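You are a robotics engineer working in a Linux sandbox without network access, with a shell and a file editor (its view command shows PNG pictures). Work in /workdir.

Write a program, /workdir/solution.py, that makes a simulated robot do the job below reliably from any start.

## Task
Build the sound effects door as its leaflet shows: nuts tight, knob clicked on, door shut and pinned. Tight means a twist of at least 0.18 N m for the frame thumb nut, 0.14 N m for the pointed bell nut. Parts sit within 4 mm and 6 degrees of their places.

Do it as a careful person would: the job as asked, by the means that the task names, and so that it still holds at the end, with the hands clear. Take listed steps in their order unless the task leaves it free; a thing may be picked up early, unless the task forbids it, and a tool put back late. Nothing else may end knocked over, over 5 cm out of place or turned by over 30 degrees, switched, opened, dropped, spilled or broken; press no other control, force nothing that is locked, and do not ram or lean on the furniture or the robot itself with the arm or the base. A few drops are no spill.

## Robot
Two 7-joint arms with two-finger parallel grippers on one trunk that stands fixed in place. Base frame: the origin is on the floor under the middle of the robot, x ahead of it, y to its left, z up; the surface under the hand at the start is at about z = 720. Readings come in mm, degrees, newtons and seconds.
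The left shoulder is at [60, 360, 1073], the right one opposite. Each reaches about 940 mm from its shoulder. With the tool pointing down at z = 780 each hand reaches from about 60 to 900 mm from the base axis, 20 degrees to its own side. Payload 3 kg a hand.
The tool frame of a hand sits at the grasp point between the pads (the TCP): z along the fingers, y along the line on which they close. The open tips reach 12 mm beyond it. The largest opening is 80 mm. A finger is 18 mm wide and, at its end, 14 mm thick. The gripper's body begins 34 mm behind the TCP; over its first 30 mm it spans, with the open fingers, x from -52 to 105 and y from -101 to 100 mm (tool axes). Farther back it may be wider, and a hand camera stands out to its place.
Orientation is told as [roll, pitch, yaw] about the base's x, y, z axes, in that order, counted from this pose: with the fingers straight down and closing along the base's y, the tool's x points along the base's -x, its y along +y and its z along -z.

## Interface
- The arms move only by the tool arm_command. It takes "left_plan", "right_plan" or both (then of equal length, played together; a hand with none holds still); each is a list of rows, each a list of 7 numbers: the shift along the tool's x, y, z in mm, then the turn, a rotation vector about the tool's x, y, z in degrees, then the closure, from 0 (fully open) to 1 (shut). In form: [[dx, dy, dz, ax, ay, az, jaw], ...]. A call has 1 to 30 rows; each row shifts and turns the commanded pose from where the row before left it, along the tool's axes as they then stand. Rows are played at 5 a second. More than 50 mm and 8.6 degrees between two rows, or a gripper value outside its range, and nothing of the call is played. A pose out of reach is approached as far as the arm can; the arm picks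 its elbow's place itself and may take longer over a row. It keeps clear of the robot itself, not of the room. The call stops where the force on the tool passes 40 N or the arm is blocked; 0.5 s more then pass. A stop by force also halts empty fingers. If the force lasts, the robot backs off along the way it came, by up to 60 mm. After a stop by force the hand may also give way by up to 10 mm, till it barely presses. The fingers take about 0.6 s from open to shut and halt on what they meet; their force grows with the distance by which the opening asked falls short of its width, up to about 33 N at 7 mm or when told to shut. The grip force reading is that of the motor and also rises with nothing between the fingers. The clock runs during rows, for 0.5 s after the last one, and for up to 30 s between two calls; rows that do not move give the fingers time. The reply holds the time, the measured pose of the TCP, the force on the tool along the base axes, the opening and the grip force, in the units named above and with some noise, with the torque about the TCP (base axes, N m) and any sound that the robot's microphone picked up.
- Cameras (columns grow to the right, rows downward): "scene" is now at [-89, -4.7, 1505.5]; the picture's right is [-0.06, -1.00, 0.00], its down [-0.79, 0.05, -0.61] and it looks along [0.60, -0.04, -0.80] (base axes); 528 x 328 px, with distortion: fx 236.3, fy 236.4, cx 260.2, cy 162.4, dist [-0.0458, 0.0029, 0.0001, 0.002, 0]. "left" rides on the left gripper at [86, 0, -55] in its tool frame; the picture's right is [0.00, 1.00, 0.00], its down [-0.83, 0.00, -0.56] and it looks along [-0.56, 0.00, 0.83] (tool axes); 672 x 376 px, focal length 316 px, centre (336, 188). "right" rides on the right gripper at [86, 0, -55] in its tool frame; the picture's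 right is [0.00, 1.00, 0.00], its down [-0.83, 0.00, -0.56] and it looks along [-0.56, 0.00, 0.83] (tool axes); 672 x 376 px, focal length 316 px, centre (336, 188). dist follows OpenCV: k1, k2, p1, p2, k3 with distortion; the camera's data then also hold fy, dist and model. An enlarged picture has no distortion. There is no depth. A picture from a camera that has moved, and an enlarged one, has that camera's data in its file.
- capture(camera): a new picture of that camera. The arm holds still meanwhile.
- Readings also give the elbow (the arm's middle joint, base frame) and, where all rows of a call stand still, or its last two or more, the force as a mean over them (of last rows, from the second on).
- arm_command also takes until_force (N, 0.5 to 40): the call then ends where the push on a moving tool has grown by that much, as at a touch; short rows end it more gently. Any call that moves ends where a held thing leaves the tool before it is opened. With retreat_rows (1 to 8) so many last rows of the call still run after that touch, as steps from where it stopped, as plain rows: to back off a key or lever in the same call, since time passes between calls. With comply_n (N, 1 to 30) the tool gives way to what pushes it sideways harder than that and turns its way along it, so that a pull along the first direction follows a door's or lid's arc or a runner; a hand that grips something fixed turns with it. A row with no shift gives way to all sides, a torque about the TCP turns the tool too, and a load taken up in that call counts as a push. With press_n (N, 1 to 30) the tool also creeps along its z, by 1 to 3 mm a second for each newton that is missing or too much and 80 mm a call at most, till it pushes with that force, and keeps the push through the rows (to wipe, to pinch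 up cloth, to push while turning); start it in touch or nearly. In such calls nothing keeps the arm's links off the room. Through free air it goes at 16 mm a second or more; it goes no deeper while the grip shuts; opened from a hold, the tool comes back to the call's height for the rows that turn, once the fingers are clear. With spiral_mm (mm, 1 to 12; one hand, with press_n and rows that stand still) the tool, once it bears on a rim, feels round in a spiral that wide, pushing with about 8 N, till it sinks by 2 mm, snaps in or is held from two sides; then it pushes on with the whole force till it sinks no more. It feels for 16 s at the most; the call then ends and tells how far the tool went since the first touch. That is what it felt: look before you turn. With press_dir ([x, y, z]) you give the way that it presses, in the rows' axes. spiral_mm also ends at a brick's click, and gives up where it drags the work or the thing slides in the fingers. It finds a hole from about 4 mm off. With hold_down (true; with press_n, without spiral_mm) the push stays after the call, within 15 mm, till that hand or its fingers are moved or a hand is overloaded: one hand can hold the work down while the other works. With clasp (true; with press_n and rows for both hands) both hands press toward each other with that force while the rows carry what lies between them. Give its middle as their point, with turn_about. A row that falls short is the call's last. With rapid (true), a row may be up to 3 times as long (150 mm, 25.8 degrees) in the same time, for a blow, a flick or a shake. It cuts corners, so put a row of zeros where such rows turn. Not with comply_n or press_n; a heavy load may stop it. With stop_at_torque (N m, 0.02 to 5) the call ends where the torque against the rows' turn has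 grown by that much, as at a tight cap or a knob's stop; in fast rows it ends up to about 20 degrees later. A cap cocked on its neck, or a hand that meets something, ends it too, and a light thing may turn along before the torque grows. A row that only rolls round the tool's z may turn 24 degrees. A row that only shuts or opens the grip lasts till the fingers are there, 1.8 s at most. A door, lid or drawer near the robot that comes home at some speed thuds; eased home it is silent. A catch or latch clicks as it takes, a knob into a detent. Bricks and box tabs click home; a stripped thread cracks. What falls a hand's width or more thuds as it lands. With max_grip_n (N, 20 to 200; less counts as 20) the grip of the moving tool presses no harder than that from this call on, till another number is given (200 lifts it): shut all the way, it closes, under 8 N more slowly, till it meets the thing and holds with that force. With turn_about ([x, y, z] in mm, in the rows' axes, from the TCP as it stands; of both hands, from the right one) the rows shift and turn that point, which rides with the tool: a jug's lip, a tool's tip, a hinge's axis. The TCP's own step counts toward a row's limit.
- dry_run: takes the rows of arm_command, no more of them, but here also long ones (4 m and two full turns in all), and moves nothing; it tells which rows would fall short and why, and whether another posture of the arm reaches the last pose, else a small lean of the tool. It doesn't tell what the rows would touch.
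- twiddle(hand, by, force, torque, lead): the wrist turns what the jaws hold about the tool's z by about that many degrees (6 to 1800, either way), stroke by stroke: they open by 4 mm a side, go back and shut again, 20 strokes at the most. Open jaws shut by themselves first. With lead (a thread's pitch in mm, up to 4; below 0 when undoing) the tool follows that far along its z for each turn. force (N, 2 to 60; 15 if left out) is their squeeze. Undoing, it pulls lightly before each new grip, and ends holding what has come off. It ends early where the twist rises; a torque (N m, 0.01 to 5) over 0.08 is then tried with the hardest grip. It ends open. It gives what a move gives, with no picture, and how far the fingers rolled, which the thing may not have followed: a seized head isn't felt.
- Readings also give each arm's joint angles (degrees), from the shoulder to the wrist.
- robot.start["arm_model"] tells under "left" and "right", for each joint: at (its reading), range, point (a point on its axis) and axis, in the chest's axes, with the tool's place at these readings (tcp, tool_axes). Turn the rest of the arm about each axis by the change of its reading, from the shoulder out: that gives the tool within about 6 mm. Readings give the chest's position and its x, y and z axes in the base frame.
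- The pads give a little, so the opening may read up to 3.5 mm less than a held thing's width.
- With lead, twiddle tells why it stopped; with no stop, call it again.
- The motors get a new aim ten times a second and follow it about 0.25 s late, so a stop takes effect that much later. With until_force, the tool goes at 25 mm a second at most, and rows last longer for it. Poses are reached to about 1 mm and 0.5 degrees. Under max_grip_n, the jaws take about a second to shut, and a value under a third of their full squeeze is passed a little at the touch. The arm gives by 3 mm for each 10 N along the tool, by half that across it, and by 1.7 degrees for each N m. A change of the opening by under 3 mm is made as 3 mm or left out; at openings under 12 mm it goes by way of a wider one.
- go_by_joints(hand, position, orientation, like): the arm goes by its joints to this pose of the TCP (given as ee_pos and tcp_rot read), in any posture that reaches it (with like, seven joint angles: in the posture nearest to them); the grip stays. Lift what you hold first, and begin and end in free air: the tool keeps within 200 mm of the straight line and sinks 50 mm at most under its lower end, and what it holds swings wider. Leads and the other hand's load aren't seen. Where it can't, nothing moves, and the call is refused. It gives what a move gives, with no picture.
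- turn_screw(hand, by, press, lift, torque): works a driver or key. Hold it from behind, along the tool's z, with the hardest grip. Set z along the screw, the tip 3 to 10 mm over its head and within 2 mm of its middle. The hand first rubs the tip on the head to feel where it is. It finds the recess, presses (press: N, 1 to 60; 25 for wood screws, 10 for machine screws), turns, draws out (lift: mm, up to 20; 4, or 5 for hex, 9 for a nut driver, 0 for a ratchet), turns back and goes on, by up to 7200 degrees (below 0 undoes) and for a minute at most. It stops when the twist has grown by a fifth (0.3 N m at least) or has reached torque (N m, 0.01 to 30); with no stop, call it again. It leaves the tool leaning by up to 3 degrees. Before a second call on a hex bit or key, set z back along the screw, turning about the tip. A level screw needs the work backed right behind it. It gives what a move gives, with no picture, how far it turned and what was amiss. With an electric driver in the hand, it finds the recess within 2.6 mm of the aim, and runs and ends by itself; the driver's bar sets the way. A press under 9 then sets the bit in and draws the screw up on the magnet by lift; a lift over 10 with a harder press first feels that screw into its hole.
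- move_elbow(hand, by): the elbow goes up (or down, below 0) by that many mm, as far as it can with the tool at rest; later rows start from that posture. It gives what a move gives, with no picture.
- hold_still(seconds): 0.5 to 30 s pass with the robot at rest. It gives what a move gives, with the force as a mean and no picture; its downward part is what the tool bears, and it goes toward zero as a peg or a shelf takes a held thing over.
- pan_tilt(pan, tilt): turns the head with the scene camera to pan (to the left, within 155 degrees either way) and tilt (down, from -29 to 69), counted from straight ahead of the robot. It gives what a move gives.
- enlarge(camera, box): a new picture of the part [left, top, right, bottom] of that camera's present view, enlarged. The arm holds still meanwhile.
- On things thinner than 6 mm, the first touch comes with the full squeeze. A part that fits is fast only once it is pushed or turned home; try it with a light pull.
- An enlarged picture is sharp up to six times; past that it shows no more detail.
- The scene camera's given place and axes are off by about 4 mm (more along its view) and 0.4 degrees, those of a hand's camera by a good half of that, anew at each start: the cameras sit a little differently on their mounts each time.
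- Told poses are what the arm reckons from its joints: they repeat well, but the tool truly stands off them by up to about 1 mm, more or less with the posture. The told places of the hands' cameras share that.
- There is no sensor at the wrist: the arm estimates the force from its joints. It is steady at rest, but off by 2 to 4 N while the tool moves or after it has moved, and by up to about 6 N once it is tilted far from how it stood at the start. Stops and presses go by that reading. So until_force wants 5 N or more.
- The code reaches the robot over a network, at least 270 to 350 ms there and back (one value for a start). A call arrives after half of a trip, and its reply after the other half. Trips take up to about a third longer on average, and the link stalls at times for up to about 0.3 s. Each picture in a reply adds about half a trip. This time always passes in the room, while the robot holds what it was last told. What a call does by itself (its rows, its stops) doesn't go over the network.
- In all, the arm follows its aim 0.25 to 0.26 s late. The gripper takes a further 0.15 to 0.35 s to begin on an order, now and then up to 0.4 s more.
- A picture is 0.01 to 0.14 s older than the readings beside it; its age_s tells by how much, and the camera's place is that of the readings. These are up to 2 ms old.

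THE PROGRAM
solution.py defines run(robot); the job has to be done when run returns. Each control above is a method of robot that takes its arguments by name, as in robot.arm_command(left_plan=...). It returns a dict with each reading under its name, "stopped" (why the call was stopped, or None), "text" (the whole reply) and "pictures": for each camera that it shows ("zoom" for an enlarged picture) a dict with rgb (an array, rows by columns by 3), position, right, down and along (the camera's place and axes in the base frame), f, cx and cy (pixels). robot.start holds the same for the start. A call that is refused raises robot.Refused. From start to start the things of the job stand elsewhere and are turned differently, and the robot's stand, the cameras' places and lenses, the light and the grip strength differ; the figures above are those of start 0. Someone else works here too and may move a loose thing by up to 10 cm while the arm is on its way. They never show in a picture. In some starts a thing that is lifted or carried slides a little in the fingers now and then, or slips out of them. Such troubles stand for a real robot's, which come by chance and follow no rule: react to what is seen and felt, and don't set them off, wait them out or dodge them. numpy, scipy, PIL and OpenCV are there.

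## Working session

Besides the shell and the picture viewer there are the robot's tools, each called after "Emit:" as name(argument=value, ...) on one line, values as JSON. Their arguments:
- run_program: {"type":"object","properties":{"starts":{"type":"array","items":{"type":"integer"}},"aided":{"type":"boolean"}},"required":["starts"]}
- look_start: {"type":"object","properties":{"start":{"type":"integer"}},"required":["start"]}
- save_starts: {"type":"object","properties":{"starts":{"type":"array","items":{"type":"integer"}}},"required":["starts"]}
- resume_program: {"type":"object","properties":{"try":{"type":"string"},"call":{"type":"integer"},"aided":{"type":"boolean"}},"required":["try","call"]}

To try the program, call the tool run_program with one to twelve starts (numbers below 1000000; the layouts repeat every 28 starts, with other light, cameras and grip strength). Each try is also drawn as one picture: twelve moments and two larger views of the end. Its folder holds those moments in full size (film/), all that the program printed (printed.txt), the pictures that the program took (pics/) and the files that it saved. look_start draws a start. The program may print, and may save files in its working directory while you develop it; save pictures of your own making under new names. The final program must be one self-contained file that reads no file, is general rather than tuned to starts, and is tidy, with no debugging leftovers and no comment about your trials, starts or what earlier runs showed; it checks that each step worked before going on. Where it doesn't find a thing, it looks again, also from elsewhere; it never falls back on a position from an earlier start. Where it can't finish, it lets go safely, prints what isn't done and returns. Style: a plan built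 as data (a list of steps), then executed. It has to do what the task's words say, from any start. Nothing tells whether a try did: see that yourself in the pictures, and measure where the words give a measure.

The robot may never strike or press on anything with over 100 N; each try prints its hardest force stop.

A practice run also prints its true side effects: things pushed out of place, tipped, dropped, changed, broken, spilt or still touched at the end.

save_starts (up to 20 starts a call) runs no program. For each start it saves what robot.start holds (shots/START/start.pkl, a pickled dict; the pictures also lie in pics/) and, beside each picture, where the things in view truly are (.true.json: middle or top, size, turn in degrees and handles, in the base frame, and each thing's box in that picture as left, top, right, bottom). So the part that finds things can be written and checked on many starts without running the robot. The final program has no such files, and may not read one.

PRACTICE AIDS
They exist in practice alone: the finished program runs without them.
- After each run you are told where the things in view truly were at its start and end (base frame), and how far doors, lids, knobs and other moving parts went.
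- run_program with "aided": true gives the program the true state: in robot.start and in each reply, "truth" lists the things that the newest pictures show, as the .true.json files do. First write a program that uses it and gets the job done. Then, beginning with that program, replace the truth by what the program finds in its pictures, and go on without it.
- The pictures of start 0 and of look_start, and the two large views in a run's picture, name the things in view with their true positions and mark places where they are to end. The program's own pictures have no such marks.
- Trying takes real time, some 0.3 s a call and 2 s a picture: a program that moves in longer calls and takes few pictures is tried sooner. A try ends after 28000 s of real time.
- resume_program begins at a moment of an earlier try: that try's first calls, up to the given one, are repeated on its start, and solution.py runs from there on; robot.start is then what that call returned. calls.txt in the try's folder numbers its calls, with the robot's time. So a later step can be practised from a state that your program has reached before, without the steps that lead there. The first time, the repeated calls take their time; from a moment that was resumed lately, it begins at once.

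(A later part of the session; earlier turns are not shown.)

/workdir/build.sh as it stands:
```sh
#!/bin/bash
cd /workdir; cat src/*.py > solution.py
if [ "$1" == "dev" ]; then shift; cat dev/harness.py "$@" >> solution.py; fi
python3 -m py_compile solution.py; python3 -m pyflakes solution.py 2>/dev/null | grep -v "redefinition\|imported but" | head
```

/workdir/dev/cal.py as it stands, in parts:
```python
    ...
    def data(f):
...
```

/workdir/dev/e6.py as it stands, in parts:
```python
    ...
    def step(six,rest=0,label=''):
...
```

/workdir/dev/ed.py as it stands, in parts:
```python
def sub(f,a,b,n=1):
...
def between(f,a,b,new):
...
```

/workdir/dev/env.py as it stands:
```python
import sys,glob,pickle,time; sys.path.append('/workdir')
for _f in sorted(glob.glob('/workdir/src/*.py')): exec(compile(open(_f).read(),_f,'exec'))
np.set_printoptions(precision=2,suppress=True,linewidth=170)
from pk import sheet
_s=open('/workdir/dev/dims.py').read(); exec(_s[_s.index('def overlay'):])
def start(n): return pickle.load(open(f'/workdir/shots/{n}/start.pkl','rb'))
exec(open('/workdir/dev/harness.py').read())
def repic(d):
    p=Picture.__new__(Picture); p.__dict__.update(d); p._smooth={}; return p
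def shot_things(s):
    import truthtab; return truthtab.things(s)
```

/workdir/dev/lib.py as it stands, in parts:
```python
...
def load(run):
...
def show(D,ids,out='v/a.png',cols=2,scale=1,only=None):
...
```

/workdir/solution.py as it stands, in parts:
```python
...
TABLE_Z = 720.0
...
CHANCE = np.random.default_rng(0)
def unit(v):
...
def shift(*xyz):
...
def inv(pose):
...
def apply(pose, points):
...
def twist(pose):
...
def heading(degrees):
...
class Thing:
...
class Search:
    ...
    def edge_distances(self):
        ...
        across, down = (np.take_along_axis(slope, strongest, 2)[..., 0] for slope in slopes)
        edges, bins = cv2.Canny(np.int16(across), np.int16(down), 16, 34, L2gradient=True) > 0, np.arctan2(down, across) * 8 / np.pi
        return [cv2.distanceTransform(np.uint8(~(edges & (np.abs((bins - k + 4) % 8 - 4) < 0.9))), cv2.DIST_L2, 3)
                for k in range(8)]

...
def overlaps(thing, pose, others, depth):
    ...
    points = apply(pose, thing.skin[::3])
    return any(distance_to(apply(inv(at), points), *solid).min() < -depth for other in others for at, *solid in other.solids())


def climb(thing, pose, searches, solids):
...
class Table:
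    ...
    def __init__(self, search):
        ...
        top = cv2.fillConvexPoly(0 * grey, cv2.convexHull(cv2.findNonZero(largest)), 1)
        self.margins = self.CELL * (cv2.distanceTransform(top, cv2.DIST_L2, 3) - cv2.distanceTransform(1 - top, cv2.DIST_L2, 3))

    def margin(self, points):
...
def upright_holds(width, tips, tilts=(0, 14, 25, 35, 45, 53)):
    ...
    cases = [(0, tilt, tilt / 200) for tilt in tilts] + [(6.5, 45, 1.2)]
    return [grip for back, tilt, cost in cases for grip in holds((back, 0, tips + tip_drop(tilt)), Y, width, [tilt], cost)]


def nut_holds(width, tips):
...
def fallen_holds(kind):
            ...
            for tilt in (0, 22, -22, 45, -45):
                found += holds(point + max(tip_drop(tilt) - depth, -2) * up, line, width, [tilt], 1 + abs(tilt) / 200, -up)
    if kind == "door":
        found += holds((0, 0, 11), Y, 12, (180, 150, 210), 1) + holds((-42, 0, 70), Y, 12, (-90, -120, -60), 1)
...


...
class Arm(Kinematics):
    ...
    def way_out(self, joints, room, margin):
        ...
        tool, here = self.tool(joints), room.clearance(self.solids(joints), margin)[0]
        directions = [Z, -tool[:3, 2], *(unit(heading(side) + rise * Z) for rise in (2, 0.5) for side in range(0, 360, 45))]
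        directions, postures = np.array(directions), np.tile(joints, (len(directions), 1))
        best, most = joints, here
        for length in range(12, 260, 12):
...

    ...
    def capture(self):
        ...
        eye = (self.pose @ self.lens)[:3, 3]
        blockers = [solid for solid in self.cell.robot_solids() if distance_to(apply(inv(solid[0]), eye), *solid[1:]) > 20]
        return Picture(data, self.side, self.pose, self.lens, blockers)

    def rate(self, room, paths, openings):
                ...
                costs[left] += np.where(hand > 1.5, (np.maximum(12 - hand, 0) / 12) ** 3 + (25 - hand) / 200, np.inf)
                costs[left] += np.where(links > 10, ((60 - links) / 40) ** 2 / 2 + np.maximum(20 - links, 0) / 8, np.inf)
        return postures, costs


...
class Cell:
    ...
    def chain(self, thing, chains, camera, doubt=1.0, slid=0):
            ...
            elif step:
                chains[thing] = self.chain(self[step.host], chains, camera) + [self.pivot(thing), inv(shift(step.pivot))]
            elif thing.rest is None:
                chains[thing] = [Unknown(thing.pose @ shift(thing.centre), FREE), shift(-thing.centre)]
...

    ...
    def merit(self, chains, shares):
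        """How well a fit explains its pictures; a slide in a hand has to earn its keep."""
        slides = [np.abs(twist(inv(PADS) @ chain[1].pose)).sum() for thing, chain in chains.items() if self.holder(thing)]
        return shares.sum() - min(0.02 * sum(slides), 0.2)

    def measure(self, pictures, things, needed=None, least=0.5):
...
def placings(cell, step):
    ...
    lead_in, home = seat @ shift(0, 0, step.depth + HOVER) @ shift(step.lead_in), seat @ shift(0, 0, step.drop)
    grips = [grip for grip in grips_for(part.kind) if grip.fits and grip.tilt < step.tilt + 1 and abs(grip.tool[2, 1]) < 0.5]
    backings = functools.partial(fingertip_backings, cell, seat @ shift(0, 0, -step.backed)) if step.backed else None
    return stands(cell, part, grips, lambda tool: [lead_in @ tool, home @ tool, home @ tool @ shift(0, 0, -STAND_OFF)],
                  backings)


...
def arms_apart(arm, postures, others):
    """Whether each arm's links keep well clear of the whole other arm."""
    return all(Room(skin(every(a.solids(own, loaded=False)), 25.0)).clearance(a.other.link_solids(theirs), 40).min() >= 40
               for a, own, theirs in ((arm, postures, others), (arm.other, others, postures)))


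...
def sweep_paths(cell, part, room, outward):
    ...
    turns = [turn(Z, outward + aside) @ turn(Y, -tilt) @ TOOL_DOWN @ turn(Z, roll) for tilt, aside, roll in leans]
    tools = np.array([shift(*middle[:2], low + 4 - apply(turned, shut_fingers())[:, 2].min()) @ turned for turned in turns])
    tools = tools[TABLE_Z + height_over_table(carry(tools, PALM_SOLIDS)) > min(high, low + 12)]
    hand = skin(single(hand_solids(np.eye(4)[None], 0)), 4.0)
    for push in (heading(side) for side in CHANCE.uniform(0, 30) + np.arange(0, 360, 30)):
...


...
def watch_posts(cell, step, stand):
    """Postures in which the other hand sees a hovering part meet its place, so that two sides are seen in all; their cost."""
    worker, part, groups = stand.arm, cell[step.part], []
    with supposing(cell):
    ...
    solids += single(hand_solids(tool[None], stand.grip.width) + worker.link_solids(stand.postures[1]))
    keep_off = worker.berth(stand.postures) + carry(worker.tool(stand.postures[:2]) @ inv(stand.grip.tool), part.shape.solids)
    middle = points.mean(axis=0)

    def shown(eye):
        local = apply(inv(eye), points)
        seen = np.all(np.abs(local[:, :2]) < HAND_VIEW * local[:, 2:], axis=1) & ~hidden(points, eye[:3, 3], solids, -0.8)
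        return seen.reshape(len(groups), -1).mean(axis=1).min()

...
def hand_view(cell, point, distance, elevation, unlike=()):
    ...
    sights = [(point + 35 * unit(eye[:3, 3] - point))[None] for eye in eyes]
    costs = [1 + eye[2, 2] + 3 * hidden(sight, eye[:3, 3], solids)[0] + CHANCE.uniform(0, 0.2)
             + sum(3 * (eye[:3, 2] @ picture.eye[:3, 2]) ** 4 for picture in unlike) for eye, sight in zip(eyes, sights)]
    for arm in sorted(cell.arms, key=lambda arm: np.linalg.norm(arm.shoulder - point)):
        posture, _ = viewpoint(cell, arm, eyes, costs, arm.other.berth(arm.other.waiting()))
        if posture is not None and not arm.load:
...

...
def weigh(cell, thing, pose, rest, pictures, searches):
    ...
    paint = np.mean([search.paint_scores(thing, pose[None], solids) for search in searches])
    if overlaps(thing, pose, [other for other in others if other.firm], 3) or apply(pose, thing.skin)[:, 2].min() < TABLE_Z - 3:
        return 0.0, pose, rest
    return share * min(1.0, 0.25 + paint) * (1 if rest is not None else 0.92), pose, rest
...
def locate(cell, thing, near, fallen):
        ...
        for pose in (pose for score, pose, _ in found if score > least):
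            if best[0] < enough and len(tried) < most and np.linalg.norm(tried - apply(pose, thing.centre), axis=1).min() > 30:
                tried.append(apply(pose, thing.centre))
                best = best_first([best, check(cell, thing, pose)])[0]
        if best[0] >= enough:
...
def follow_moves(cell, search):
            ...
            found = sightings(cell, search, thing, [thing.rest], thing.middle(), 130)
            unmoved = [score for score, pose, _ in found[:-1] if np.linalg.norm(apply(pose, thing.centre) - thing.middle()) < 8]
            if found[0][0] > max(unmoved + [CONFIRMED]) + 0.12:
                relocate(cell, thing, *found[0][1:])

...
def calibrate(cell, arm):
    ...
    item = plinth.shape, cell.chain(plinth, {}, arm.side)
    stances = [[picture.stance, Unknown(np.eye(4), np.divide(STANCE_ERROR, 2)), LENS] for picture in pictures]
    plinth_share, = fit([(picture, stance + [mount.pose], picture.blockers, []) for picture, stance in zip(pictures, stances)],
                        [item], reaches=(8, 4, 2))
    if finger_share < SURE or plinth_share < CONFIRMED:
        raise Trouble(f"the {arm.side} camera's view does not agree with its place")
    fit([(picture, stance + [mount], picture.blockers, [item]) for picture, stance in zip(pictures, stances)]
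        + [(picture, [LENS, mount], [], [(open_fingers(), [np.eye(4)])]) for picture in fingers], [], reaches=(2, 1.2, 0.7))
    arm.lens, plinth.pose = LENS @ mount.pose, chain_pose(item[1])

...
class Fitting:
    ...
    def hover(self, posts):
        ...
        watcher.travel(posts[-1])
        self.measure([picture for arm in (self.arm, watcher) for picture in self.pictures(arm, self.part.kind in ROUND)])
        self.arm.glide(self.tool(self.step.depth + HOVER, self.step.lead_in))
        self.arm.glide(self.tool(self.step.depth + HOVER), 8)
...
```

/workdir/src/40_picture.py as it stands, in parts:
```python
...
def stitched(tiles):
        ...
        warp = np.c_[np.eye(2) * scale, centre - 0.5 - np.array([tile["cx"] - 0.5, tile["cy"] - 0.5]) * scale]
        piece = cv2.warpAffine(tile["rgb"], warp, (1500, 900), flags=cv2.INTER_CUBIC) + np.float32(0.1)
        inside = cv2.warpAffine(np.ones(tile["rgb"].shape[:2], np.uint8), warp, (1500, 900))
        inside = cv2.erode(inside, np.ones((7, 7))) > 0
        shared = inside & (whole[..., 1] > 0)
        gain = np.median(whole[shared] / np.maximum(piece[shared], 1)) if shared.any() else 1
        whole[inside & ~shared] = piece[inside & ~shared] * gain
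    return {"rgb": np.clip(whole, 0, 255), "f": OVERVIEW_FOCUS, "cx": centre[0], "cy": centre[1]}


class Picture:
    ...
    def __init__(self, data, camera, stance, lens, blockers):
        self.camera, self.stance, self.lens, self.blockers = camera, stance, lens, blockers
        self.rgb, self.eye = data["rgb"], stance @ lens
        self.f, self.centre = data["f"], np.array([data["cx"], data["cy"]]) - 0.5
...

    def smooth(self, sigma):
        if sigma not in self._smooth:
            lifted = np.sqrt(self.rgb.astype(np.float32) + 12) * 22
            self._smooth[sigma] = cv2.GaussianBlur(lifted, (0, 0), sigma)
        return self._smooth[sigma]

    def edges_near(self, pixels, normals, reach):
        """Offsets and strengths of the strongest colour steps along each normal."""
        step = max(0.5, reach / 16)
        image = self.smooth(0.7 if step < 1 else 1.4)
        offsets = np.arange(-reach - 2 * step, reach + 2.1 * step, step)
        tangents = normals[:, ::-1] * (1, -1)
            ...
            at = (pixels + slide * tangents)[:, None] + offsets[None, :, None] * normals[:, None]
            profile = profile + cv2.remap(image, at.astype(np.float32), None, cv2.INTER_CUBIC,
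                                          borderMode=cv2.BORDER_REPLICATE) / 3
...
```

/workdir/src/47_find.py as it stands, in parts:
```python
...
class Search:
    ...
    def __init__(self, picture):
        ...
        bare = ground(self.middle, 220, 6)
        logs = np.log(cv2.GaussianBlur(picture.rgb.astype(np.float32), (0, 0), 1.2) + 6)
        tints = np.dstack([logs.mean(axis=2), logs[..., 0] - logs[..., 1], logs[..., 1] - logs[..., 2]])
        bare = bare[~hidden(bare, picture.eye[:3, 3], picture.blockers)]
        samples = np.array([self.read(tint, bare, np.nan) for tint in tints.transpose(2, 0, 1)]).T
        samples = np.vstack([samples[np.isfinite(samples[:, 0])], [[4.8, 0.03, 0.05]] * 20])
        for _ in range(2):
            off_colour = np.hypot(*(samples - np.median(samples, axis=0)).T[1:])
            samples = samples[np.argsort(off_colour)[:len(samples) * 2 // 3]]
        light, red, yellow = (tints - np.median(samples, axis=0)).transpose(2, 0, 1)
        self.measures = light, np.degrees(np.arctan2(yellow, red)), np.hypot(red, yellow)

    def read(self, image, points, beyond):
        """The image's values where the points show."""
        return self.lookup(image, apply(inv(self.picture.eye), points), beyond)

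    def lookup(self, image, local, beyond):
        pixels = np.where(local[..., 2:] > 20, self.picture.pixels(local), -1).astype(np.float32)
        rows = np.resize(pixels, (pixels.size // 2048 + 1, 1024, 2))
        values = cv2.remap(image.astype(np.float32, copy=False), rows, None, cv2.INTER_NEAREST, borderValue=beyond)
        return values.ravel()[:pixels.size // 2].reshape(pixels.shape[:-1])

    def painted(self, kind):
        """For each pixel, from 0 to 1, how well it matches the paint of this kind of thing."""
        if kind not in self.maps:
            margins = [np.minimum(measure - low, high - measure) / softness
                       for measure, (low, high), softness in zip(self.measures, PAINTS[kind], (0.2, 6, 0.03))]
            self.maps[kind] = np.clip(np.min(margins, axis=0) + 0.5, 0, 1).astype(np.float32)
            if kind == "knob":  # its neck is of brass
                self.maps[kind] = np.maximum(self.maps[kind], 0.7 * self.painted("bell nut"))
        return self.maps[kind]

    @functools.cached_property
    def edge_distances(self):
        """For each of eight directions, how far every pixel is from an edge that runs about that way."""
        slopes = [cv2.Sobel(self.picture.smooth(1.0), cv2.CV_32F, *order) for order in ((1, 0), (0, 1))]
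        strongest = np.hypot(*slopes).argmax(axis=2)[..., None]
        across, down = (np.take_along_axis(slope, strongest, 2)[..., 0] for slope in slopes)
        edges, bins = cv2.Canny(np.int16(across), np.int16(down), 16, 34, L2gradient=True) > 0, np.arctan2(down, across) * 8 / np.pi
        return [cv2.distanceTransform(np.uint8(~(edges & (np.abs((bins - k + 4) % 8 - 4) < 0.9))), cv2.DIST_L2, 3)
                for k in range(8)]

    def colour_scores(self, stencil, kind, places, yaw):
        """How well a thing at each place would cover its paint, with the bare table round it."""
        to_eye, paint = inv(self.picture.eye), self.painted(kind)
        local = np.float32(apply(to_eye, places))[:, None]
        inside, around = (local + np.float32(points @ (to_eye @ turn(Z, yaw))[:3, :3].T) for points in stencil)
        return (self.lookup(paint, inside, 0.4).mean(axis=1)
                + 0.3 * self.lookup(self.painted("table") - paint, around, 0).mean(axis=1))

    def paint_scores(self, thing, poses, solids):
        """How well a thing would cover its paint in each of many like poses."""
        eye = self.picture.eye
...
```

```bash
cd /workdir && cp -r src src_bak_g && cat dev/ed.py && cat > /tmp/tidy.py <<'E'
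exec(open('/workdir/dev/ed.py').read())
sub('47','''        edges, bins = cv2.Canny(np.int16(across), np.int16(down), 16, 34, L2gradient=True) > 0, np.arctan2(down, across) * 8 / np.pi
''','''        edges = cv2.Canny(np.int16(across), np.int16(down), 16, 34, L2gradient=True) > 0
        bins = np.arctan2(down, across) * 8 / np.pi
''')
sub('47','''    return any(distance_to(apply(inv(at), points), *solid).min() < -depth for other in others for at, *solid in other.solids())
''','''    return any(distance_to(apply(inv(at), points), *solid).min() < -depth
               for other in others for at, *solid in other.solids())
''')
sub('47','''        self.margins = self.CELL * (cv2.distanceTransform(top, cv2.DIST_L2, 3) - cv2.distanceTransform(1 - top, cv2.DIST_L2, 3))
''','''        within, beyond = (cv2.distanceTransform(side, cv2.DIST_L2, 3) for side in (top, 1 - top))
        self.margins = self.CELL * (within - beyond)
''')
sub('55','''    return [grip for back, tilt, cost in cases for grip in holds((back, 0, tips + tip_drop(tilt)), Y, width, [tilt], cost)]
''','''    return [grip for back, tilt, cost in cases
            for grip in holds((back, 0, tips + tip_drop(tilt)), Y, width, [tilt], cost)]
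''')
sub('55','''                found += holds(point + max(tip_drop(tilt) - depth, -2) * up, line, width, [tilt], 1 + abs(tilt) / 200, -up)
''','''                pads = point + max(tip_drop(tilt) - depth, -2) * up
                found += holds(pads, line, width, [tilt], 1 + abs(tilt) / 200, -up)
''')
sub('60','''        directions = [Z, -tool[:3, 2], *(unit(heading(side) + rise * Z) for rise in (2, 0.5) for side in range(0, 360, 45))]
        directions, postures = np.array(directions), np.tile(joints, (len(directions), 1))
''','''        slopes = [unit(heading(side) + rise * Z) for rise in (2, 0.5) for side in range(0, 360, 45)]
        directions = np.array([Z, -tool[:3, 2], *slopes])
        postures = np.tile(joints, (len(directions), 1))
''')
sub('60','''        blockers = [solid for solid in self.cell.robot_solids() if distance_to(apply(inv(solid[0]), eye), *solid[1:]) > 20]
''','''        blockers = [(at, *solid) for at, *solid in self.cell.robot_solids()
                    if distance_to(apply(inv(at), eye), *solid) > 20]
''')
sub('60','''                costs[left] += np.where(links > 10, ((60 - links) / 40) ** 2 / 2 + np.maximum(20 - links, 0) / 8, np.inf)
''','''                cramped = ((60 - links) / 40) ** 2 / 2 + np.maximum(20 - links, 0) / 8
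                costs[left] += np.where(links > 10, cramped, np.inf)
''')
sub('70','''                chains[thing] = self.chain(self[step.host], chains, camera) + [self.pivot(thing), inv(shift(step.pivot))]
''','''                host = self.chain(self[step.host], chains, camera)
                chains[thing] = host + [self.pivot(thing), inv(shift(step.pivot))]
''')
sub('70','''        slides = [np.abs(twist(inv(PADS) @ chain[1].pose)).sum() for thing, chain in chains.items() if self.holder(thing)]
        return shares.sum() - min(0.02 * sum(slides), 0.2)
''','''        slides = [twist(inv(PADS) @ chain[1].pose) for thing, chain in chains.items() if self.holder(thing)]
        return shares.sum() - min(0.02 * np.abs(slides).sum(), 0.2)
''')
sub('75','''    grips = [grip for grip in grips_for(part.kind) if grip.fits and grip.tilt < step.tilt + 1 and abs(grip.tool[2, 1]) < 0.5]
''','''    grips = [grip for grip in grips_for(part.kind)
             if grip.fits and grip.tilt < step.tilt + 1 and abs(grip.tool[2, 1]) < 0.5]
''')
sub('75','''    return all(Room(skin(every(a.solids(own, loaded=False)), 25.0)).clearance(a.other.link_solids(theirs), 40).min() >= 40
               for a, own, theirs in ((arm, postures, others), (arm.other, others, postures)))
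''','''    for one, own, theirs in ((arm, postures, others), (arm.other, others, postures)):
        room = Room(skin(every(one.solids(own, loaded=False)), 25.0))
        if room.clearance(one.other.link_solids(theirs), 40).min() < 40:
            return False
    return True
''')
sub('75','''    tools = np.array([shift(*middle[:2], low + 4 - apply(turned, shut_fingers())[:, 2].min()) @ turned for turned in turns])
''','''    tools = np.array([shift(*middle[:2], low + 4 - apply(turned, shut_fingers())[:, 2].min()) @ turned
                      for turned in turns])
''')
sub('75','''    """Postures in which the other hand sees a hovering part meet its place, so that two sides are seen in all; their cost."""
''','''    """Postures from which the other hand sees a hovering part, so that two sides are seen in all, and their cost."""
''')
sub('75','''    keep_off = worker.berth(stand.postures) + carry(worker.tool(stand.postures[:2]) @ inv(stand.grip.tool), part.shape.solids)
''','''    carried = carry(worker.tool(stand.postures[:2]) @ inv(stand.grip.tool), part.shape.solids)
    keep_off = worker.berth(stand.postures) + carried
''')
sub('75','''        seen = np.all(np.abs(local[:, :2]) < HAND_VIEW * local[:, 2:], axis=1) & ~hidden(points, eye[:3, 3], solids, -0.8)
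''','''        in_view = np.all(np.abs(local[:, :2]) < HAND_VIEW * local[:, 2:], axis=1)
        seen = in_view & ~hidden(points, eye[:3, 3], solids, -0.8)
''')
sub('77','''    costs = [1 + eye[2, 2] + 3 * hidden(sight, eye[:3, 3], solids)[0] + CHANCE.uniform(0, 0.2)
             + sum(3 * (eye[:3, 2] @ picture.eye[:3, 2]) ** 4 for picture in unlike) for eye, sight in zip(eyes, sights)]
''','''    costs = [1 + eye[2, 2] + 3 * hidden(sight, eye[:3, 3], solids)[0] + CHANCE.uniform(0, 0.2)
             + sum(3 * (eye[:3, 2] @ picture.eye[:3, 2]) ** 4 for picture in unlike)
             for eye, sight in zip(eyes, sights)]
''')
sub('77','''    if overlaps(thing, pose, [other for other in others if other.firm], 3) or apply(pose, thing.skin)[:, 2].min() < TABLE_Z - 3:
''','''    sunken = apply(pose, thing.skin)[:, 2].min() < TABLE_Z - 3
    if sunken or overlaps(thing, pose, [other for other in others if other.firm], 3):
''')
sub('77','''            if best[0] < enough and len(tried) < most and np.linalg.norm(tried - apply(pose, thing.centre), axis=1).min() > 30:
                tried.append(apply(pose, thing.centre))
''','''            place = apply(pose, thing.centre)
            if best[0] < enough and len(tried) < most and np.linalg.norm(tried - place, axis=1).min() > 30:
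                tried.append(place)
''')
sub('77','''            unmoved = [score for score, pose, _ in found[:-1] if np.linalg.norm(apply(pose, thing.centre) - thing.middle()) < 8]
''','''            unmoved = [score for score, pose, _ in found[:-1]
                       if np.linalg.norm(apply(pose, thing.centre) - thing.middle()) < 8]
''')
sub('77','''    stances = [[picture.stance, Unknown(np.eye(4), np.divide(STANCE_ERROR, 2)), LENS] for picture in pictures]
    plinth_share, = fit([(picture, stance + [mount.pose], picture.blockers, []) for picture, stance in zip(pictures, stances)],
                        [item], reaches=(8, 4, 2))
''','''    eyes = [(picture, [picture.stance, Unknown(np.eye(4), np.divide(STANCE_ERROR, 2)), LENS]) for picture in pictures]
    plinth_share, = fit([(picture, eye + [mount.pose], picture.blockers, []) for picture, eye in eyes], [item],
                        reaches=(8, 4, 2))
''')
sub('77','''    fit([(picture, stance + [mount], picture.blockers, [item]) for picture, stance in zip(pictures, stances)]
        + [(picture, [LENS, mount], [], [(open_fingers(), [np.eye(4)])]) for picture in fingers], [], reaches=(2, 1.2, 0.7))
''','''    of_plinth = [(picture, eye + [mount], picture.blockers, [item]) for picture, eye in eyes]
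    of_fingers = [(picture, [LENS, mount], [], [(open_fingers(), [np.eye(4)])]) for picture in fingers]
    fit(of_plinth + of_fingers, [], reaches=(2, 1.2, 0.7))
''')
sub('80','''        self.measure([picture for arm in (self.arm, watcher) for picture in self.pictures(arm, self.part.kind in ROUND)])
''','''        small = self.part.kind in ROUND
        self.measure(self.pictures(self.arm, small) + self.pictures(watcher, small))
''')
E
python3 /tmp/tidy.py && ./build.sh && awk 'length>120 {print FILENAME": "FNR": "length}' src/*.py; python3 - <<'E'
s=open('/workdir/solution.py').read()
import re
print([s[:m.start()].count('\n') for m in re.finditer(r'\n\n\n\n',s)])
for m in re.finditer(r'(\n*)# ------',s): print(len(m.group(1)),end=' ')
E
```

```text
def sub(f,a,b,n=1):
    import glob
    f=glob.glob(f'/workdir/src/{f}*')[0] if f[0].isdigit() else '/workdir/'+f
    s=open(f).read(); assert a in s,(f,a); assert n==0 or s.count(a)==1,(f,a,s.count(a)); open(f,'w').write(s.replace(a,b))
def between(f,a,b,new):
    import glob
    f=glob.glob(f'/workdir/src/{f}*')[0] if f[0].isdigit() else '/workdir/'+f
    s=open(f).read(); i=s.index(a); j=s.index(b,i) if b else len(s); open(f,'w').write(s[:i]+new+s[j:])
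[647, 1080]
3 3 3 2 3 4 2 4 3 3 3 3 3 3 3 3 3 
```

```bash
cd /workdir && python3 - <<'E'
import glob
exec(open('/workdir/dev/ed.py').read())
sub('77','''    eyes = [(picture, [picture.stance, Unknown(np.eye(4), np.divide(STANCE_ERROR, 2)), LENS]) for picture in pictures]
    plinth_share, = fit([(picture, eye + [mount.pose], picture.blockers, []) for picture, eye in eyes], [item],
''','''    shots = [(picture, [picture.stance, Unknown(np.eye(4), np.divide(STANCE_ERROR, 2)), LENS]) for picture in pictures]
    plinth_share, = fit([(picture, eye + [mount.pose], picture.blockers, []) for picture, eye in shots], [item],
''')
sub('77','for picture, eye in eyes]','for picture, eye in shots]')
fs=sorted(glob.glob('src/*.py'))
for i,f in enumerate(fs):
    s=open(f).read().strip('\n')+'\n'
    open(f,'w').write(s if i==0 else '\n\n'+s)
E
./build.sh; awk 'length>120 {print FILENAME": "FNR": "length}' src/*.py; ./build.sh dev; (time OMP_NUM_THREADS=1 python3 dev/fake.py 0 2>&1 | tail -15)
```

```text
0 MOVE knob r0 0.2 | latch l90@45>r45@153 1.3 77s
real	1m18.119s
user	1m17.917s
sys	0m0.176s
```

Emit:
run_program(starts=[56,58,59,60,61,62,63,64,65,66,67,69], aided=true)

```text
start 56: the simulator could not run this start; take another

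start 58: the simulator could not run this start; take another

start 59: the simulator could not run this start; take another

start 60: the simulator could not run this start; take another

start 61: the simulator could not run this start; take another

start 62: the program ran to its end; ended at 1688 s after 513 calls; force stops 0; side effects: none; picture: runs/032_start62/film.png
truly, at the start (base frame, mm): door plinth middle [643.0, 84.0, 740.0], turned -124.0 degrees; hinge post middle [724.0, 227.0, 741.0], turned -135.0 degrees; latch post middle [410.0, -15.0, 745.0], turned -134.0 degrees; small door middle [555.0, -172.0, 806.0], turned -130.0 degrees; lintel middle [476.0, 5.0, 746.0], turned -44.0 degrees; bell dome middle [829.0, 247.0, 729.0], turned -42.0 degrees; locking pin middle [740.0, 333.0, 727.0], turned -102.0 degrees; china door knob middle [563.0, 192.0, 733.0], turned -33.0 degrees; frame thumb nut middle [524.0, 154.0, 727.0], turned -63.0 degrees; frame thumb nut middle [369.0, -103.0, 727.0], turned -72.0 degrees; pointed bell nut middle [429.0, 118.0, 731.0], turned 87.0 degrees; slotted door rest middle [564.0, -178.0, 732.0], turned -130.0 degrees; door leaflet middle [920.0, -115.0, 853.0], turned -123.0 degrees; pin block middle [788.0, 46.0, 735.0], turned -135.0 degrees
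truly, at the end (base frame, mm): door plinth middle [643.0, 84.0, 740.0], turned -124.0 degrees; hinge post middle [690.0, 137.0, 842.0], turned -124.0 degrees; latch post middle [611.0, 27.0, 842.0], turned -124.0 degrees; small door middle [639.0, 85.0, 842.0], turned -125.0 degrees; lintel middle [657.0, 75.0, 951.0], turned 56.0 degrees; bell dome middle [658.0, 74.0, 957.0], turned -75.0 degrees; china door knob middle [614.0, 68.0, 821.0], turned -125.0 degrees; frame thumb nut middle [618.0, 18.0, 950.0], turned -161.0 degrees; frame thumb nut middle [696.0, 133.0, 950.0], turned 24.0 degrees; pointed bell nut middle [657.0, 75.0, 978.0], turned 91.0 degrees
[241] Trouble with the step 'pin the door': the left arm was stopped: stopped in row 13 (left hand): the held thing left the tool; the commanded pose 
[513] The door is built, shut and pinned.

start 63: the simulator could not run this start; take another

start 64: the program ran to its end; ended at 1795 s after 549 calls; force stops 0; side effects: none; picture: runs/032_start64/film.png
truly, at the start (base frame, mm): door plinth middle [591.0, -337.0, 740.0], turned -175.0 degrees; hinge post middle [749.0, -287.0, 741.0], turned -178.0 degrees; latch post middle [347.0, -262.0, 745.0], turned 177.0 degrees; small door middle [421.0, -457.0, 806.0], turned -177.0 degrees; lintel middle [436.0, -226.0, 746.0], turned -94.0 degrees; bell dome middle [783.0, -458.0, 729.0], turned 151.0 degrees; locking pin middle [887.0, -480.0, 727.0], turned 86.0 degrees; china door knob middle [525.0, -228.0, 733.0], turned 78.0 degrees; frame thumb nut middle [826.0, -156.0, 727.0], turned 148.0 degrees; frame thumb nut middle [544.0, -488.0, 727.0], turned 51.0 degrees; pointed bell nut middle [600.0, -159.0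, 731.0], turned -99.0 degrees; slotted door rest middle [423.0, -468.0, 732.0], turned -177.0 degrees; door leaflet middle [629.0, -644.0, 853.0], turned -176.0 degrees; pin block middle [690.0, -475.0, 735.0], turned -180.0 degrees
truly, at the end (base frame, mm): door plinth middle [591.0, -338.0, 740.0], turned -175.0 degrees; hinge post middle [661.0, -341.0, 842.0], turned -175.0 degrees; latch post middle [527.0, -348.0, 841.0], turned -176.0 degrees; small door middle [589.0, -334.0, 842.0], turned -176.0 degrees; lintel middle [593.0, -353.0, 951.0], turned -176.0 degrees; bell dome middle [593.0, -353.0, 957.0], turned -114.0 degrees; locking pin middle [525.0, -330.0, 859.0], turned -18.0 degrees; china door knob middle [560.0, -325.0, 821.0], turned -176.0 degrees; frame thumb nut middle [523.0, -359.0, 950.0], turned 112.0 degrees; frame thumb nut middle [662.0, -348.0, 950.0], turned 126.0 degrees; pointed bell nut middle [593.0, -353.0, 978.0], turned 175.0 degrees; slotted door rest middle [423.0, -468.0, 732.0], turned -177.0 degrees; door leaflet middle [629.0, -644.0, 853.0], turned -176.0 degrees
[465] Trouble with the step 'put the dome on': the left arm was stopped: left hand out of reach, approached as far as the arm can.
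[549] The door is built, shut and pinned.

start 65: the simulator could not run this start; take another

start 66: the simulator could not run this start; take another

start 67: the simulator could not run this start; take another

start 69: the simulator could not run this start; take another
```

```bash
cd /workdir; ls -d runs/032*; for d in runs/032*; do echo $d; ls $d | tr '\n' ' '; echo; done; free -m; df -h /workdir /tmp | cat; du -sh runs; ps aux --sort=-rss | head -5
```

```text
runs/032_start56
runs/032_start58
runs/032_start59
runs/032_start60
runs/032_start61
runs/032_start62
runs/032_start63
runs/032_start64
runs/032_start65
runs/032_start66
runs/032_start67
runs/032_start69
runs/032_start56
log.txt pics printed.txt solution.py 
runs/032_start58
log.txt pics printed.txt solution.py 
runs/032_start59
log.txt pics printed.txt solution.py 
runs/032_start60
log.txt pics printed.txt solution.py 
runs/032_start61
log.txt pics printed.txt solution.py 
runs/032_start62
calls.txt dev.pkl film film.png log.txt pics printed.txt solution.py 
runs/032_start63
log.txt pics printed.txt solution.py 
runs/032_start64
calls.txt dev.pkl film film.png log.txt pics printed.txt solution.py 
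runs/032_start65
log.txt pics printed.txt solution.py 
runs/032_start66
log.txt pics printed.txt solution.py 
runs/032_start67
log.txt pics printed.txt solution.py 
runs/032_start69
log.txt pics printed.txt solution.py 
               total        used        free      shared  buff/cache   available
Mem:            3984         315        3731          13         122        3669
Swap:              0           0           0
Filesystem      Size  Used Avail Use% Mounted on
/dev/vda        252G  6.9G   75G   9% /
/dev/vda        252G  6.9G   75G   9% /
5.2G	runs
USER       PID %CPU %MEM    VSZ   RSS TTY      STAT START   TIME COMMAND
root         1  0.4  0.3  67784 15108 ?        S<Ll 04:58   3:29 /process_api --firecracker-init --addr 0.0.0.0:2024 --max-ws-buffer-size 32768 --block-local-connections --log-vsock-port 5002 --control-vsock-port 5001 --listen-vsock-port 2024 --tcp-readiness-only --auth-required
agent    14479  0.0  0.1   7112  4220 ?        R    17:33   0:00 ps aux --sort=-rss
agent    14446  0.0  0.0   6184  3416 ?        S    17:33   0:00 bash /dev/fd/3
```

```bash
cd /workdir && for d in runs/032*; do echo "$d pics $(ls $d/pics | wc -l) $(stat -c %y $d/solution.py | cut -c12-19) log $(stat -c %y $d/log.txt | cut -c12-19) printed $(stat -c %y $d/printed.txt | cut -c12-19) $(wc -c < $d/printed.txt)"; grep '^==' $d/log.txt | tail -1; tail -2 $d/log.txt | cut -c1-160; done; dmesg 2>/dev/null | tail -5
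```

```text
runs/032_start56 pics 24 16:28:36 log 16:39:55 printed 16:28:36 0
  [12] f0 scene plinth 0.96/0.83 [618.5 -14.4 740.5] [622.0, -24.0, 740.0] yaw -140.0 tilt 0
  [12] f1 scene door 0.89/0.63 [514.9 -277.9 805.9] [510.0, -279.0, 806.0] yaw -141.0 tilt 90
runs/032_start58 pics 24 16:28:23 log 16:39:57 printed 16:28:23 0
  [12] f2 scene hinge post 0.94/0.60 [815.3 305.1 737.2] [818.0, 292.0, 741.0] yaw -136.0 tilt 90
  [12] f3 scene latch post 0.93/0.61 [470.9 56.2 735.0] [471.0, 48.0, 745.0] yaw -141.0 tilt 90
runs/032_start59 pics 24 16:28:39 log 16:39:51 printed 16:28:39 0
  [12] f0 scene plinth 0.98/0.81 [603.3 165.6 740.9] [608.0, 165.0, 740.0] yaw -139.0 tilt 0
  [12] f1 scene door 0.89/0.62 [594.6 -86.8 806.0] [591.0, -83.0, 806.0] yaw -131.0 tilt 90
runs/032_start60 pics 24 16:28:22 log 16:40:01 printed 16:28:23 0
  [12] f3 scene latch post 0.88/0.57 [419.6 56.6 735.1] [422.0, 57.0, 745.0] yaw -140.0 tilt 90
  [12] f4 scene lintel 0.96/0.45 [462.9 148.3 732.8] [461.0, 151.0, 746.0] yaw -55.0 tilt 0
runs/032_start61 pics 24 16:28:51 log 16:29:54 printed 16:28:51 0
  [12] f0 scene plinth 0.97/0.82 [619.5 153.6 740.9] [621.0, 153.0, 740.0] yaw -142.0 tilt 0
runs/032_start62 pics 486 16:28:50 log 17:20:31 printed 17:20:31 193
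== end call 513 t=1688 cpu=260 mem=400
[513] The door is built, shut and pinned.
== end call 513 t=1688 cpu=260 mem=400
runs/032_start63 pics 24 16:28:22 log 16:39:58 printed 16:28:22 0
  [12] f3 scene latch post 0.91/0.55 [409.5 -40.9 735.3] [424.0, -43.0, 745.0] yaw -139.0 tilt 90
  [12] f4 scene lintel 0.93/0.41 [470.0 -18.0 732.9] [481.0, -17.0, 746.0] yaw -43.0 tilt 0
runs/032_start64 pics 490 16:28:48 log 17:22:57 printed 17:22:57 173
== end call 549 t=1795 cpu=279 mem=400
[549] The door is built, shut and pinned.
== end call 549 t=1795 cpu=279 mem=400
runs/032_start65 pics 24 16:28:51 log 16:29:52 printed 16:28:52 0
  [12] f0 scene plinth 0.95/0.79 [604.2 113.6 740.2] [615.0, 107.0, 740.0] yaw -132.0 tilt 0
runs/032_start66 pics 24 16:28:40 log 16:29:42 printed 16:28:40 0
  [12] f0 scene plinth 0.84/0.58 [577.2 -1.4 739.3] [574.0, 0.0, 740.0] yaw -124.0 tilt 0
runs/032_start67 pics 24 16:28:39 log 16:39:58 printed 16:28:40 0
  [12] f0 scene plinth 0.94/0.79 [638.9 211.8 740.7] [642.0, 215.0, 740.0] yaw -132.0 tilt 0
  [12] f1 scene door 0.90/0.00 [578.2 -58.3 806.2] [571.0, -54.0, 806.0] yaw -124.0 tilt 90
runs/032_start69 pics 24 16:28:23 log 16:39:55 printed 16:28:23 0
  [12] f3 scene latch post 0.87/0.51 [378.8 -41.0 735.2] [385.0, -38.0, 745.0] yaw -137.0 tilt 90
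  [12] f4 scene lintel 0.93/0.39 [461.5 -24.8 732.9] [464.0, -19.0, 746.0] yaw -49.0 tilt 0
```

```bash
cd /workdir && ls runs/032_start56/pics; cat runs/032_start56/pics/$(ls runs/032_start56/pics | grep json | tail -1); echo; grep -h '^==' runs/031_start1[25]/log.txt | awk '{print $NF}' | tr '\n' ' '; cat dev/lib.py | head -60; for d in runs/031*; do stat -c %y $d/solution.py | cut -c12-19; done | tr '\n' ' '
```

```text
000_left.json
000_left.png
000_right.json
000_right.png
000_scene.json
000_scene.png
005_zoom.json
005_zoom.png
006_zoom.json
006_zoom.png
007_zoom.json
007_zoom.png
008_zoom.json
008_zoom.png
009_zoom.json
009_zoom.png
010_zoom.json
010_zoom.png
011_zoom.json
011_zoom.png
013_zoom.json
013_zoom.png
014_zoom.json
014_zoom.png
{"position": [-84.6, -5.7, 1512.0], "right": [-0.0711, -0.9975, 0.0], "down": [-0.7406, 0.0528, -0.6699], "along": [0.6682, -0.0476, -0.7425], "f": 940.8, "cx": -201.5, "cy": 553.5, "age_s": 0.12}
mem=437 mem=437 mem=437 mem=437 mem=437 mem=437 mem=437 mem=437 mem=437 mem=437 mem=437 mem=437 mem=431 mem=431 mem=431 mem=431 mem=431 mem=431 mem=431 mem=431 mem=431 mem=431 mem=466 mem=466 mem=466 mem=466 mem=466 mem=466 mem=466 mem=466 exec(open('/workdir/dev/env.py').read())
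class Fake:
    def __init__(s): s.start=start(0); s.n=0
def load(run):
    return pickle.load(open(sorted(glob.glob(f'/workdir/runs/{run}*'))[0]+'/dev.pkl','rb'))
def cell_at(S):
    f=Fake(); f.start={**f.start,**S['readings']}; c=Cell(f); set_state(c,S); return c
def pics_of(m):
    P=[unpack(d) for d in m['pictures']]
    for a in P:
        for b in P:
            if np.allclose(a.stance,b.stance): a.stance=b.stance
    return P
def draw(im,p,c,names,col):
    solids=[s for t in c.known() for s in t.solids()]+p.blockers
    for n in names:
        t=c[n]
        if t.pose is None: continue
        pts,_,w=t.shape.contour(apply(inv(t.pose),p.eye[:3,3])); pts=apply(t.pose,pts)
        pts=pts[~hidden(pts,p.eye[:3,3],solids)]
        for u,v in p.project(pts)[::2]:
            if 0<=u<im.shape[1]-1 and 0<=v<im.shape[0]-1: im[int(round(v)),int(round(u))]=col
def show(D,ids,out='v/a.png',cols=2,scale=1,only=None):
    I={}
    for i in ids:
        m=D['meas'][i]; a,b=cell_at(m['state']),cell_at(m['after'])
        for k,d in enumerate(m['pictures']):
            if only and k not in only: continue
            p=unpack(d); im=p.rgb.copy(); draw(im,p,a,m['things'],(255,0,0)); draw(im,p,b,m['things'],(0,255,0)); I[f'm{i}.{k} {p.camera}']=dict(rgb=im)
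    sheet(I,list(I),out,cols,True,scale)
def plot(c,extra=(),out='v/a.png',marks=()):
    sets=[(c.room().points[:-1],(0,0,0))]+[(skin(every(a.solids(j)),14),col) for a,j,col in extra]+list(marks)
    im=np.full((520,1200,3),255,np.uint8); k=.42
    if c.table and hasattr(c.table,'margins'): sets.append((c.table.grid[np.abs(c.table.margins-60)<3],(0,200,200)))
    for P,col in sets:
        for u,v in((330-k*P[:,1],510-k*P[:,0]),(700+k*P[:,0],510-k*(P[:,2]-600))):
            ok=(u>0)&(u<1199)&(v>0)&(v<519); im[v[ok].astype(int),u[ok].astype(int)]=col
    cv2.imwrite(out,im)
B,G,Rd=(255,0,0),(0,160,0),(0,0,255)
def refind(D,i):
    f=D['finds'][i]; c=cell_at(f['state']); p=unpack(f['pic']); p.lens=f['lens']; p.eye=p.stance@p.lens; S=Search(p)
    return c,S,f,sightings(c,S,c[f['thing']],f['rests'],f['middle'],f['radius'],f.get('lean',0))
15:18:31 15:18:12 15:18:31 15:18:12 15:18:47 15:18:46 15:18:11 15:18:12 15:18:31 15:18:31 
```

```bash
cd /workdir && cat > /tmp/e.py <<'E'
exec(open('/workdir/dev/ed.py').read())
sub('40','''    return {"rgb": np.clip(whole, 0, 255), "f": OVERVIEW_FOCUS, "cx": centre[0], "cy": centre[1]}
''','''    return {"rgb": cv2.convertScaleAbs(whole), "f": OVERVIEW_FOCUS, "cx": centre[0], "cy": centre[1]}
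''')
sub('40','''        piece = cv2.warpAffine(tile["rgb"], warp, (1500, 900), flags=cv2.INTER_CUBIC) + np.float32(0.1)
''','''        piece = np.maximum(cv2.warpAffine(tile["rgb"], warp, (1500, 900), flags=cv2.INTER_CUBIC), 1)
''')
sub('40','''np.median(whole[shared] / np.maximum(piece[shared], 1))''','''np.median(whole[shared] / piece[shared])''')
between('40','''    def smooth(self, sigma):''','''    def edges_near''','''    def smooth(self, sigma):
        """The picture with its shadows lifted and its grain smoothed."""
        levels = np.sqrt(np.arange(256, dtype=np.float32) + 12) * 22
        lifted = cv2.LUT(self.rgb, levels)
        return cv2.GaussianBlur(lifted, (0, 0), sigma, dst=lifted)

''')
sub('40','''        image = self.smooth(0.7 if step < 1 else 1.4)
''','''        sigma = 0.7 if step < 1 else 1.4
        if sigma not in self._smooth:
            self._smooth[sigma] = self.smooth(sigma)
''')
sub('40','''cv2.remap(image, at.astype''','''cv2.remap(self._smooth[sigma], at.astype''')
between('47','''        logs = np.log(cv2''','''    def colour_scores''','''        bare = bare[~hidden(bare, picture.eye[:3, 3], picture.blockers)]
        red, green, blue = (np.log(cv2.GaussianBlur(np.float32(plane), (0, 0), 1.2) + 6)
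                            for plane in cv2.split(picture.rgb))
        tints = (red + green + blue) / 3, np.subtract(red, green, out=red), np.subtract(green, blue, out=green)
        samples = np.array([self.read(tint, bare, np.nan) for tint in tints]).T
        samples = np.vstack([samples[np.isfinite(samples[:, 0])], [[4.8, 0.03, 0.05]] * 20])
        for _ in range(2):
            off_colour = np.hypot(*(samples - np.median(samples, axis=0)).T[1:])
            samples = samples[np.argsort(off_colour)[:len(samples) * 2 // 3]]
        for tint, of_table in zip(tints, np.median(samples, axis=0)):
            tint -= of_table
        light, red, yellow = tints
        self.measures = [np.float16(m) for m in (light, np.degrees(np.arctan2(yellow, red)), np.hypot(red, yellow))]

    def read(self, image, points, beyond):
        """The image's values where the points show."""
        return self.lookup(image, apply(inv(self.picture.eye), points), beyond)

    def lookup(self, image, local, beyond):
        column, row = np.moveaxis(np.rint(self.picture.pixels(local)).astype(np.int32), -1, 0)
        height, width = image.shape
        shown = (local[..., 2] > 20) & (column >= 0) & (column < width) & (row >= 0) & (row < height)
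        return np.where(shown, image.take(row * width + column, mode="clip"), np.float32(beyond))

    def painted(self, kind):
        """For each pixel, from 0 to 1, how well it matches the paint of this kind of thing."""
        paint = PAINTS[kind]
        if paint not in self.maps:
            margin = 0.5
            for measure, (low, high), softness in zip(map(np.float32, self.measures), paint, (0.2, 6, 0.03)):
                margin = np.minimum(margin, np.minimum(measure - low, high - measure) / softness)
            self.maps[paint] = np.float16(np.maximum(margin + 0.5, 0))
            if kind == "knob":  # its neck is of brass
                self.maps[paint] = np.maximum(self.maps[paint], 0.7 * self.painted("bell nut"))
        return self.maps[paint]

    @functools.cached_property
    def edge_distances(self):
        """For each of eight directions, how far every pixel is from an edge that runs about that way."""
        across = down = np.int16(0)
        for plane in cv2.split(self.picture.smooth(1.0)):
            slopes = [np.int16(cv2.Sobel(plane, cv2.CV_32F, *order)) for order in ((1, 0), (0, 1))]
            stronger = np.hypot(*slopes) > np.hypot(across, down)
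            across, down = np.where(stronger, slopes[0], across), np.where(stronger, slopes[1], down)
        edges = cv2.Canny(across, down, 16, 34, L2gradient=True) > 0
        bins = np.arctan2(down, across) * 8 / np.pi
        gaps = (np.uint8(~(edges & (np.abs((bins - k + 4) % 8 - 4) < 0.9))) for k in range(8))
        return [np.float16(np.minimum(cv2.distanceTransform(image, cv2.DIST_L2, 3), 999)) for image in gaps]

''')
between('47','''    def colour_scores''','''    def paint_scores''','''    def colour_scores(self, stencil, kind, places, yaw):
        """How well a thing at each place would cover its paint, with the bare table round it."""
        to_eye, paint, table, scores = inv(self.picture.eye), self.painted(kind), self.painted("table"), []
        for local in np.array_split(np.float32(apply(to_eye, places))[:, None], len(places) // 1000 + 1):
            inside, around = (local + np.float32(points @ (to_eye @ turn(Z, yaw))[:3, :3].T) for points in stencil)
            bare = self.lookup(table, around, 0) - self.lookup(paint, around, 0)
            scores.append(self.lookup(paint, inside, 0.4).mean(axis=1) + 0.3 * bare.mean(axis=1))
        return np.concatenate(scores)

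''')
E
python3 /tmp/e.py && sed -n 28,45p src/47_find.py && OMP_NUM_THREADS=1 python3 dev/mem.py 032_start56
```

```text
class Search:
    """Looks for things that rest on the table in one picture, whose middle shows mostly the table."""

    def __init__(self, picture):
        self.picture, self.maps = picture, {}
        self.middle = picture.eye[:3, 3] + picture.eye[:3, 2] * (TABLE_Z - picture.eye[2, 3]) / picture.eye[2, 2]
        bare = ground(self.middle, 220, 6)
        bare = bare[~hidden(bare, picture.eye[:3, 3], picture.blockers)]
        red, green, blue = (np.log(cv2.GaussianBlur(np.float32(plane), (0, 0), 1.2) + 6)
                            for plane in cv2.split(picture.rgb))
        tints = (red + green + blue) / 3, np.subtract(red, green, out=red), np.subtract(green, blue, out=green)
        samples = np.array([self.read(tint, bare, np.nan) for tint in tints]).T
        samples = np.vstack([samples[np.isfinite(samples[:, 0])], [[4.8, 0.03, 0.05]] * 20])
        for _ in range(2):
            off_colour = np.hypot(*(samples - np.median(samples, axis=0)).T[1:])
            samples = samples[np.argsort(off_colour)[:len(samples) * 2 // 3]]
numpy 28
loaded 99
cell 105 104
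plinth 0.958 [618.4 -14.4 759.5] 203 203 6s
door 0.890 [ 515.2 -280.2  728.1] 207 207 11s
hinge post 0.985 [634.4 185.4 734. ] 208 207 13s
latch post 0.846 [287.9 -99.7 733.9] 208 207 14s
lintel 0.999 [ 453.  -126.3  719.9] 208 207 14s
leaflet 0.726 [ 817.9 -271.1  723.4] 208 207 19s
pin block 0.989 [749.2 -52.8 719.9] 208 207 20s
first nut 1.000 [391.7   1.5 720.1] 213 213 20s
second nut 1.000 [599.8 265.5 719.9] 213 213 21s
bell nut 1.000 [580.3 122.2 720. ] 218 218 21s
pin 0.917 [ 638.5 -187.9  726.8] 218 218 21s
knob 1.000 [ 711.3 -116.2  720. ] 221 221 22s
dome 0.969 [853.9 131.5 719.9] 223 223 22s
end 125 223
```

```bash
cd /workdir && python3 - <<'E'
exec(open('/workdir/dev/ed.py').read())
import pickle
s=pickle.load(open('/workdir/shots/0/start.pkl','rb')); print({k:(v['rgb'].dtype,v['rgb'].flags.c_contiguous) for k,v in s['pictures'].items()})
sub('40','''self.rgb, self.eye = data["rgb"], stance @ lens''','''self.rgb, self.eye = np.ascontiguousarray(data["rgb"], np.uint8), stance @ lens''')
E
cat > /tmp/f.py <<'E'
import resource,sys
sys.argv=['fake.py','5']
exec(open('/workdir/dev/fake.py').read())
print('peak',resource.getrusage(0).ru_maxrss//1000)
E
OMP_NUM_THREADS=1 python3 /tmp/f.py 2>&1 | tail -3 &
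cat dev/rf.py dev/rx.py | head -50; wait
```

```text
{'scene': (dtype('uint8'), True), 'right': (dtype('uint8'), True), 'left': (dtype('uint8'), True)}
# replay survey finds: python3 dev/rf.py RUN...
exec(open('/workdir/dev/lib.py').read())
for run in sys.argv[1:]:
    D=load(run); out=[]
    for i,f in enumerate(D['finds']):
        if f.get('lean') or len(f.get('rests',[0]))>1: continue
        if 'rests' not in f: f['rests']=[LAID_OUT[f['thing'] if f['thing'] in LAID_OUT else 'thumb nut']]
        try: c,S,f,r=refind(D,i)
        except Exception as e: out.append(f'{i} ERR {e!r}'[:60]); continue
        old=f['found'][0]; t=c[f['thing']]
        far=lambda A,B:A is None or B is None or gap(A,B)[0]>8 or t.kind in('plinth','door','pin','hinge post','latch post') and angle_between(A[:3,0]+A[:3,2],B[:3,0]+B[:3,2])>20
        o=max([s for s,P,_ in r if P is not None and far(P,r[0][1])],default=0)
        out.append(f"{S.picture.camera[0]}:{t.name[:5].strip()} {old[0]*100:.0f}>{r[0][0]*100:.0f}/{o*100:.0f}"+('!!' if far(old[1],r[0][1]) else ''))
    print(run,' '.join(out),flush=True)
# replay exams: python3 dev/rx.py RUN [ids]
exec(open('/workdir/dev/lib.py').read())
def replay(D,i):
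    x=D['exams'][i]; c=cell_at(x['state']); t=c[x['thing']]; P=pics_of(x); g=globals(); Q=list(P); cases=[]
    if not P: return c,t,[]
    g['hand_view']=lambda *a:Q.pop(0) if Q else None
    c.enlarge=lambda *a:[Q.pop(0)] if Q else []
    g['weigh']=lambda *a:(cases.append(WEIGH(*a)),cases[-1])[1]
    examine(c,t,x['pose']); return c,t,best_first(cases)
WEIGH=weigh
if __name__=='__main__':
    D=load(sys.argv[1])
    for i in list(map(int,sys.argv[2:])) or range(len(D['exams'])):
        c,t,cs=replay(D,i); x=D['exams'][i]
        desc=lambda q:f"{q[0]:.2f} {'free' if q[2] is None else 'rest'} {fmt(apply(q[1],t.centre))} up {q[1][2,:3].round(2)}"
        rival=[q for q in cs if abs(q[1][2,2]-cs[0][1][2,2])>.3 or t.kind not in ROUND+('lintel',) and (gap(q[1],cs[0][1])[1]>15 or gap(q[1],cs[0][1])[0]>6)]
        tr=[f"{q['centre']} {q.get('tilt')}" for q in x['truth'] or [] if TRUE.get(q['name']) in(t.name,t.name[-3:])]
        print(sys.argv[1],i,t.name,'was %.2f'%x['cases'][0][0] if x['cases'] else '',*map(desc,cs[:1]),'| rival',*map(desc,rival[:1]),*tr,flush=True)
5 MOVE pin l90 0.8 | MOVE bell  r14 1.5 150s
peak 133
```

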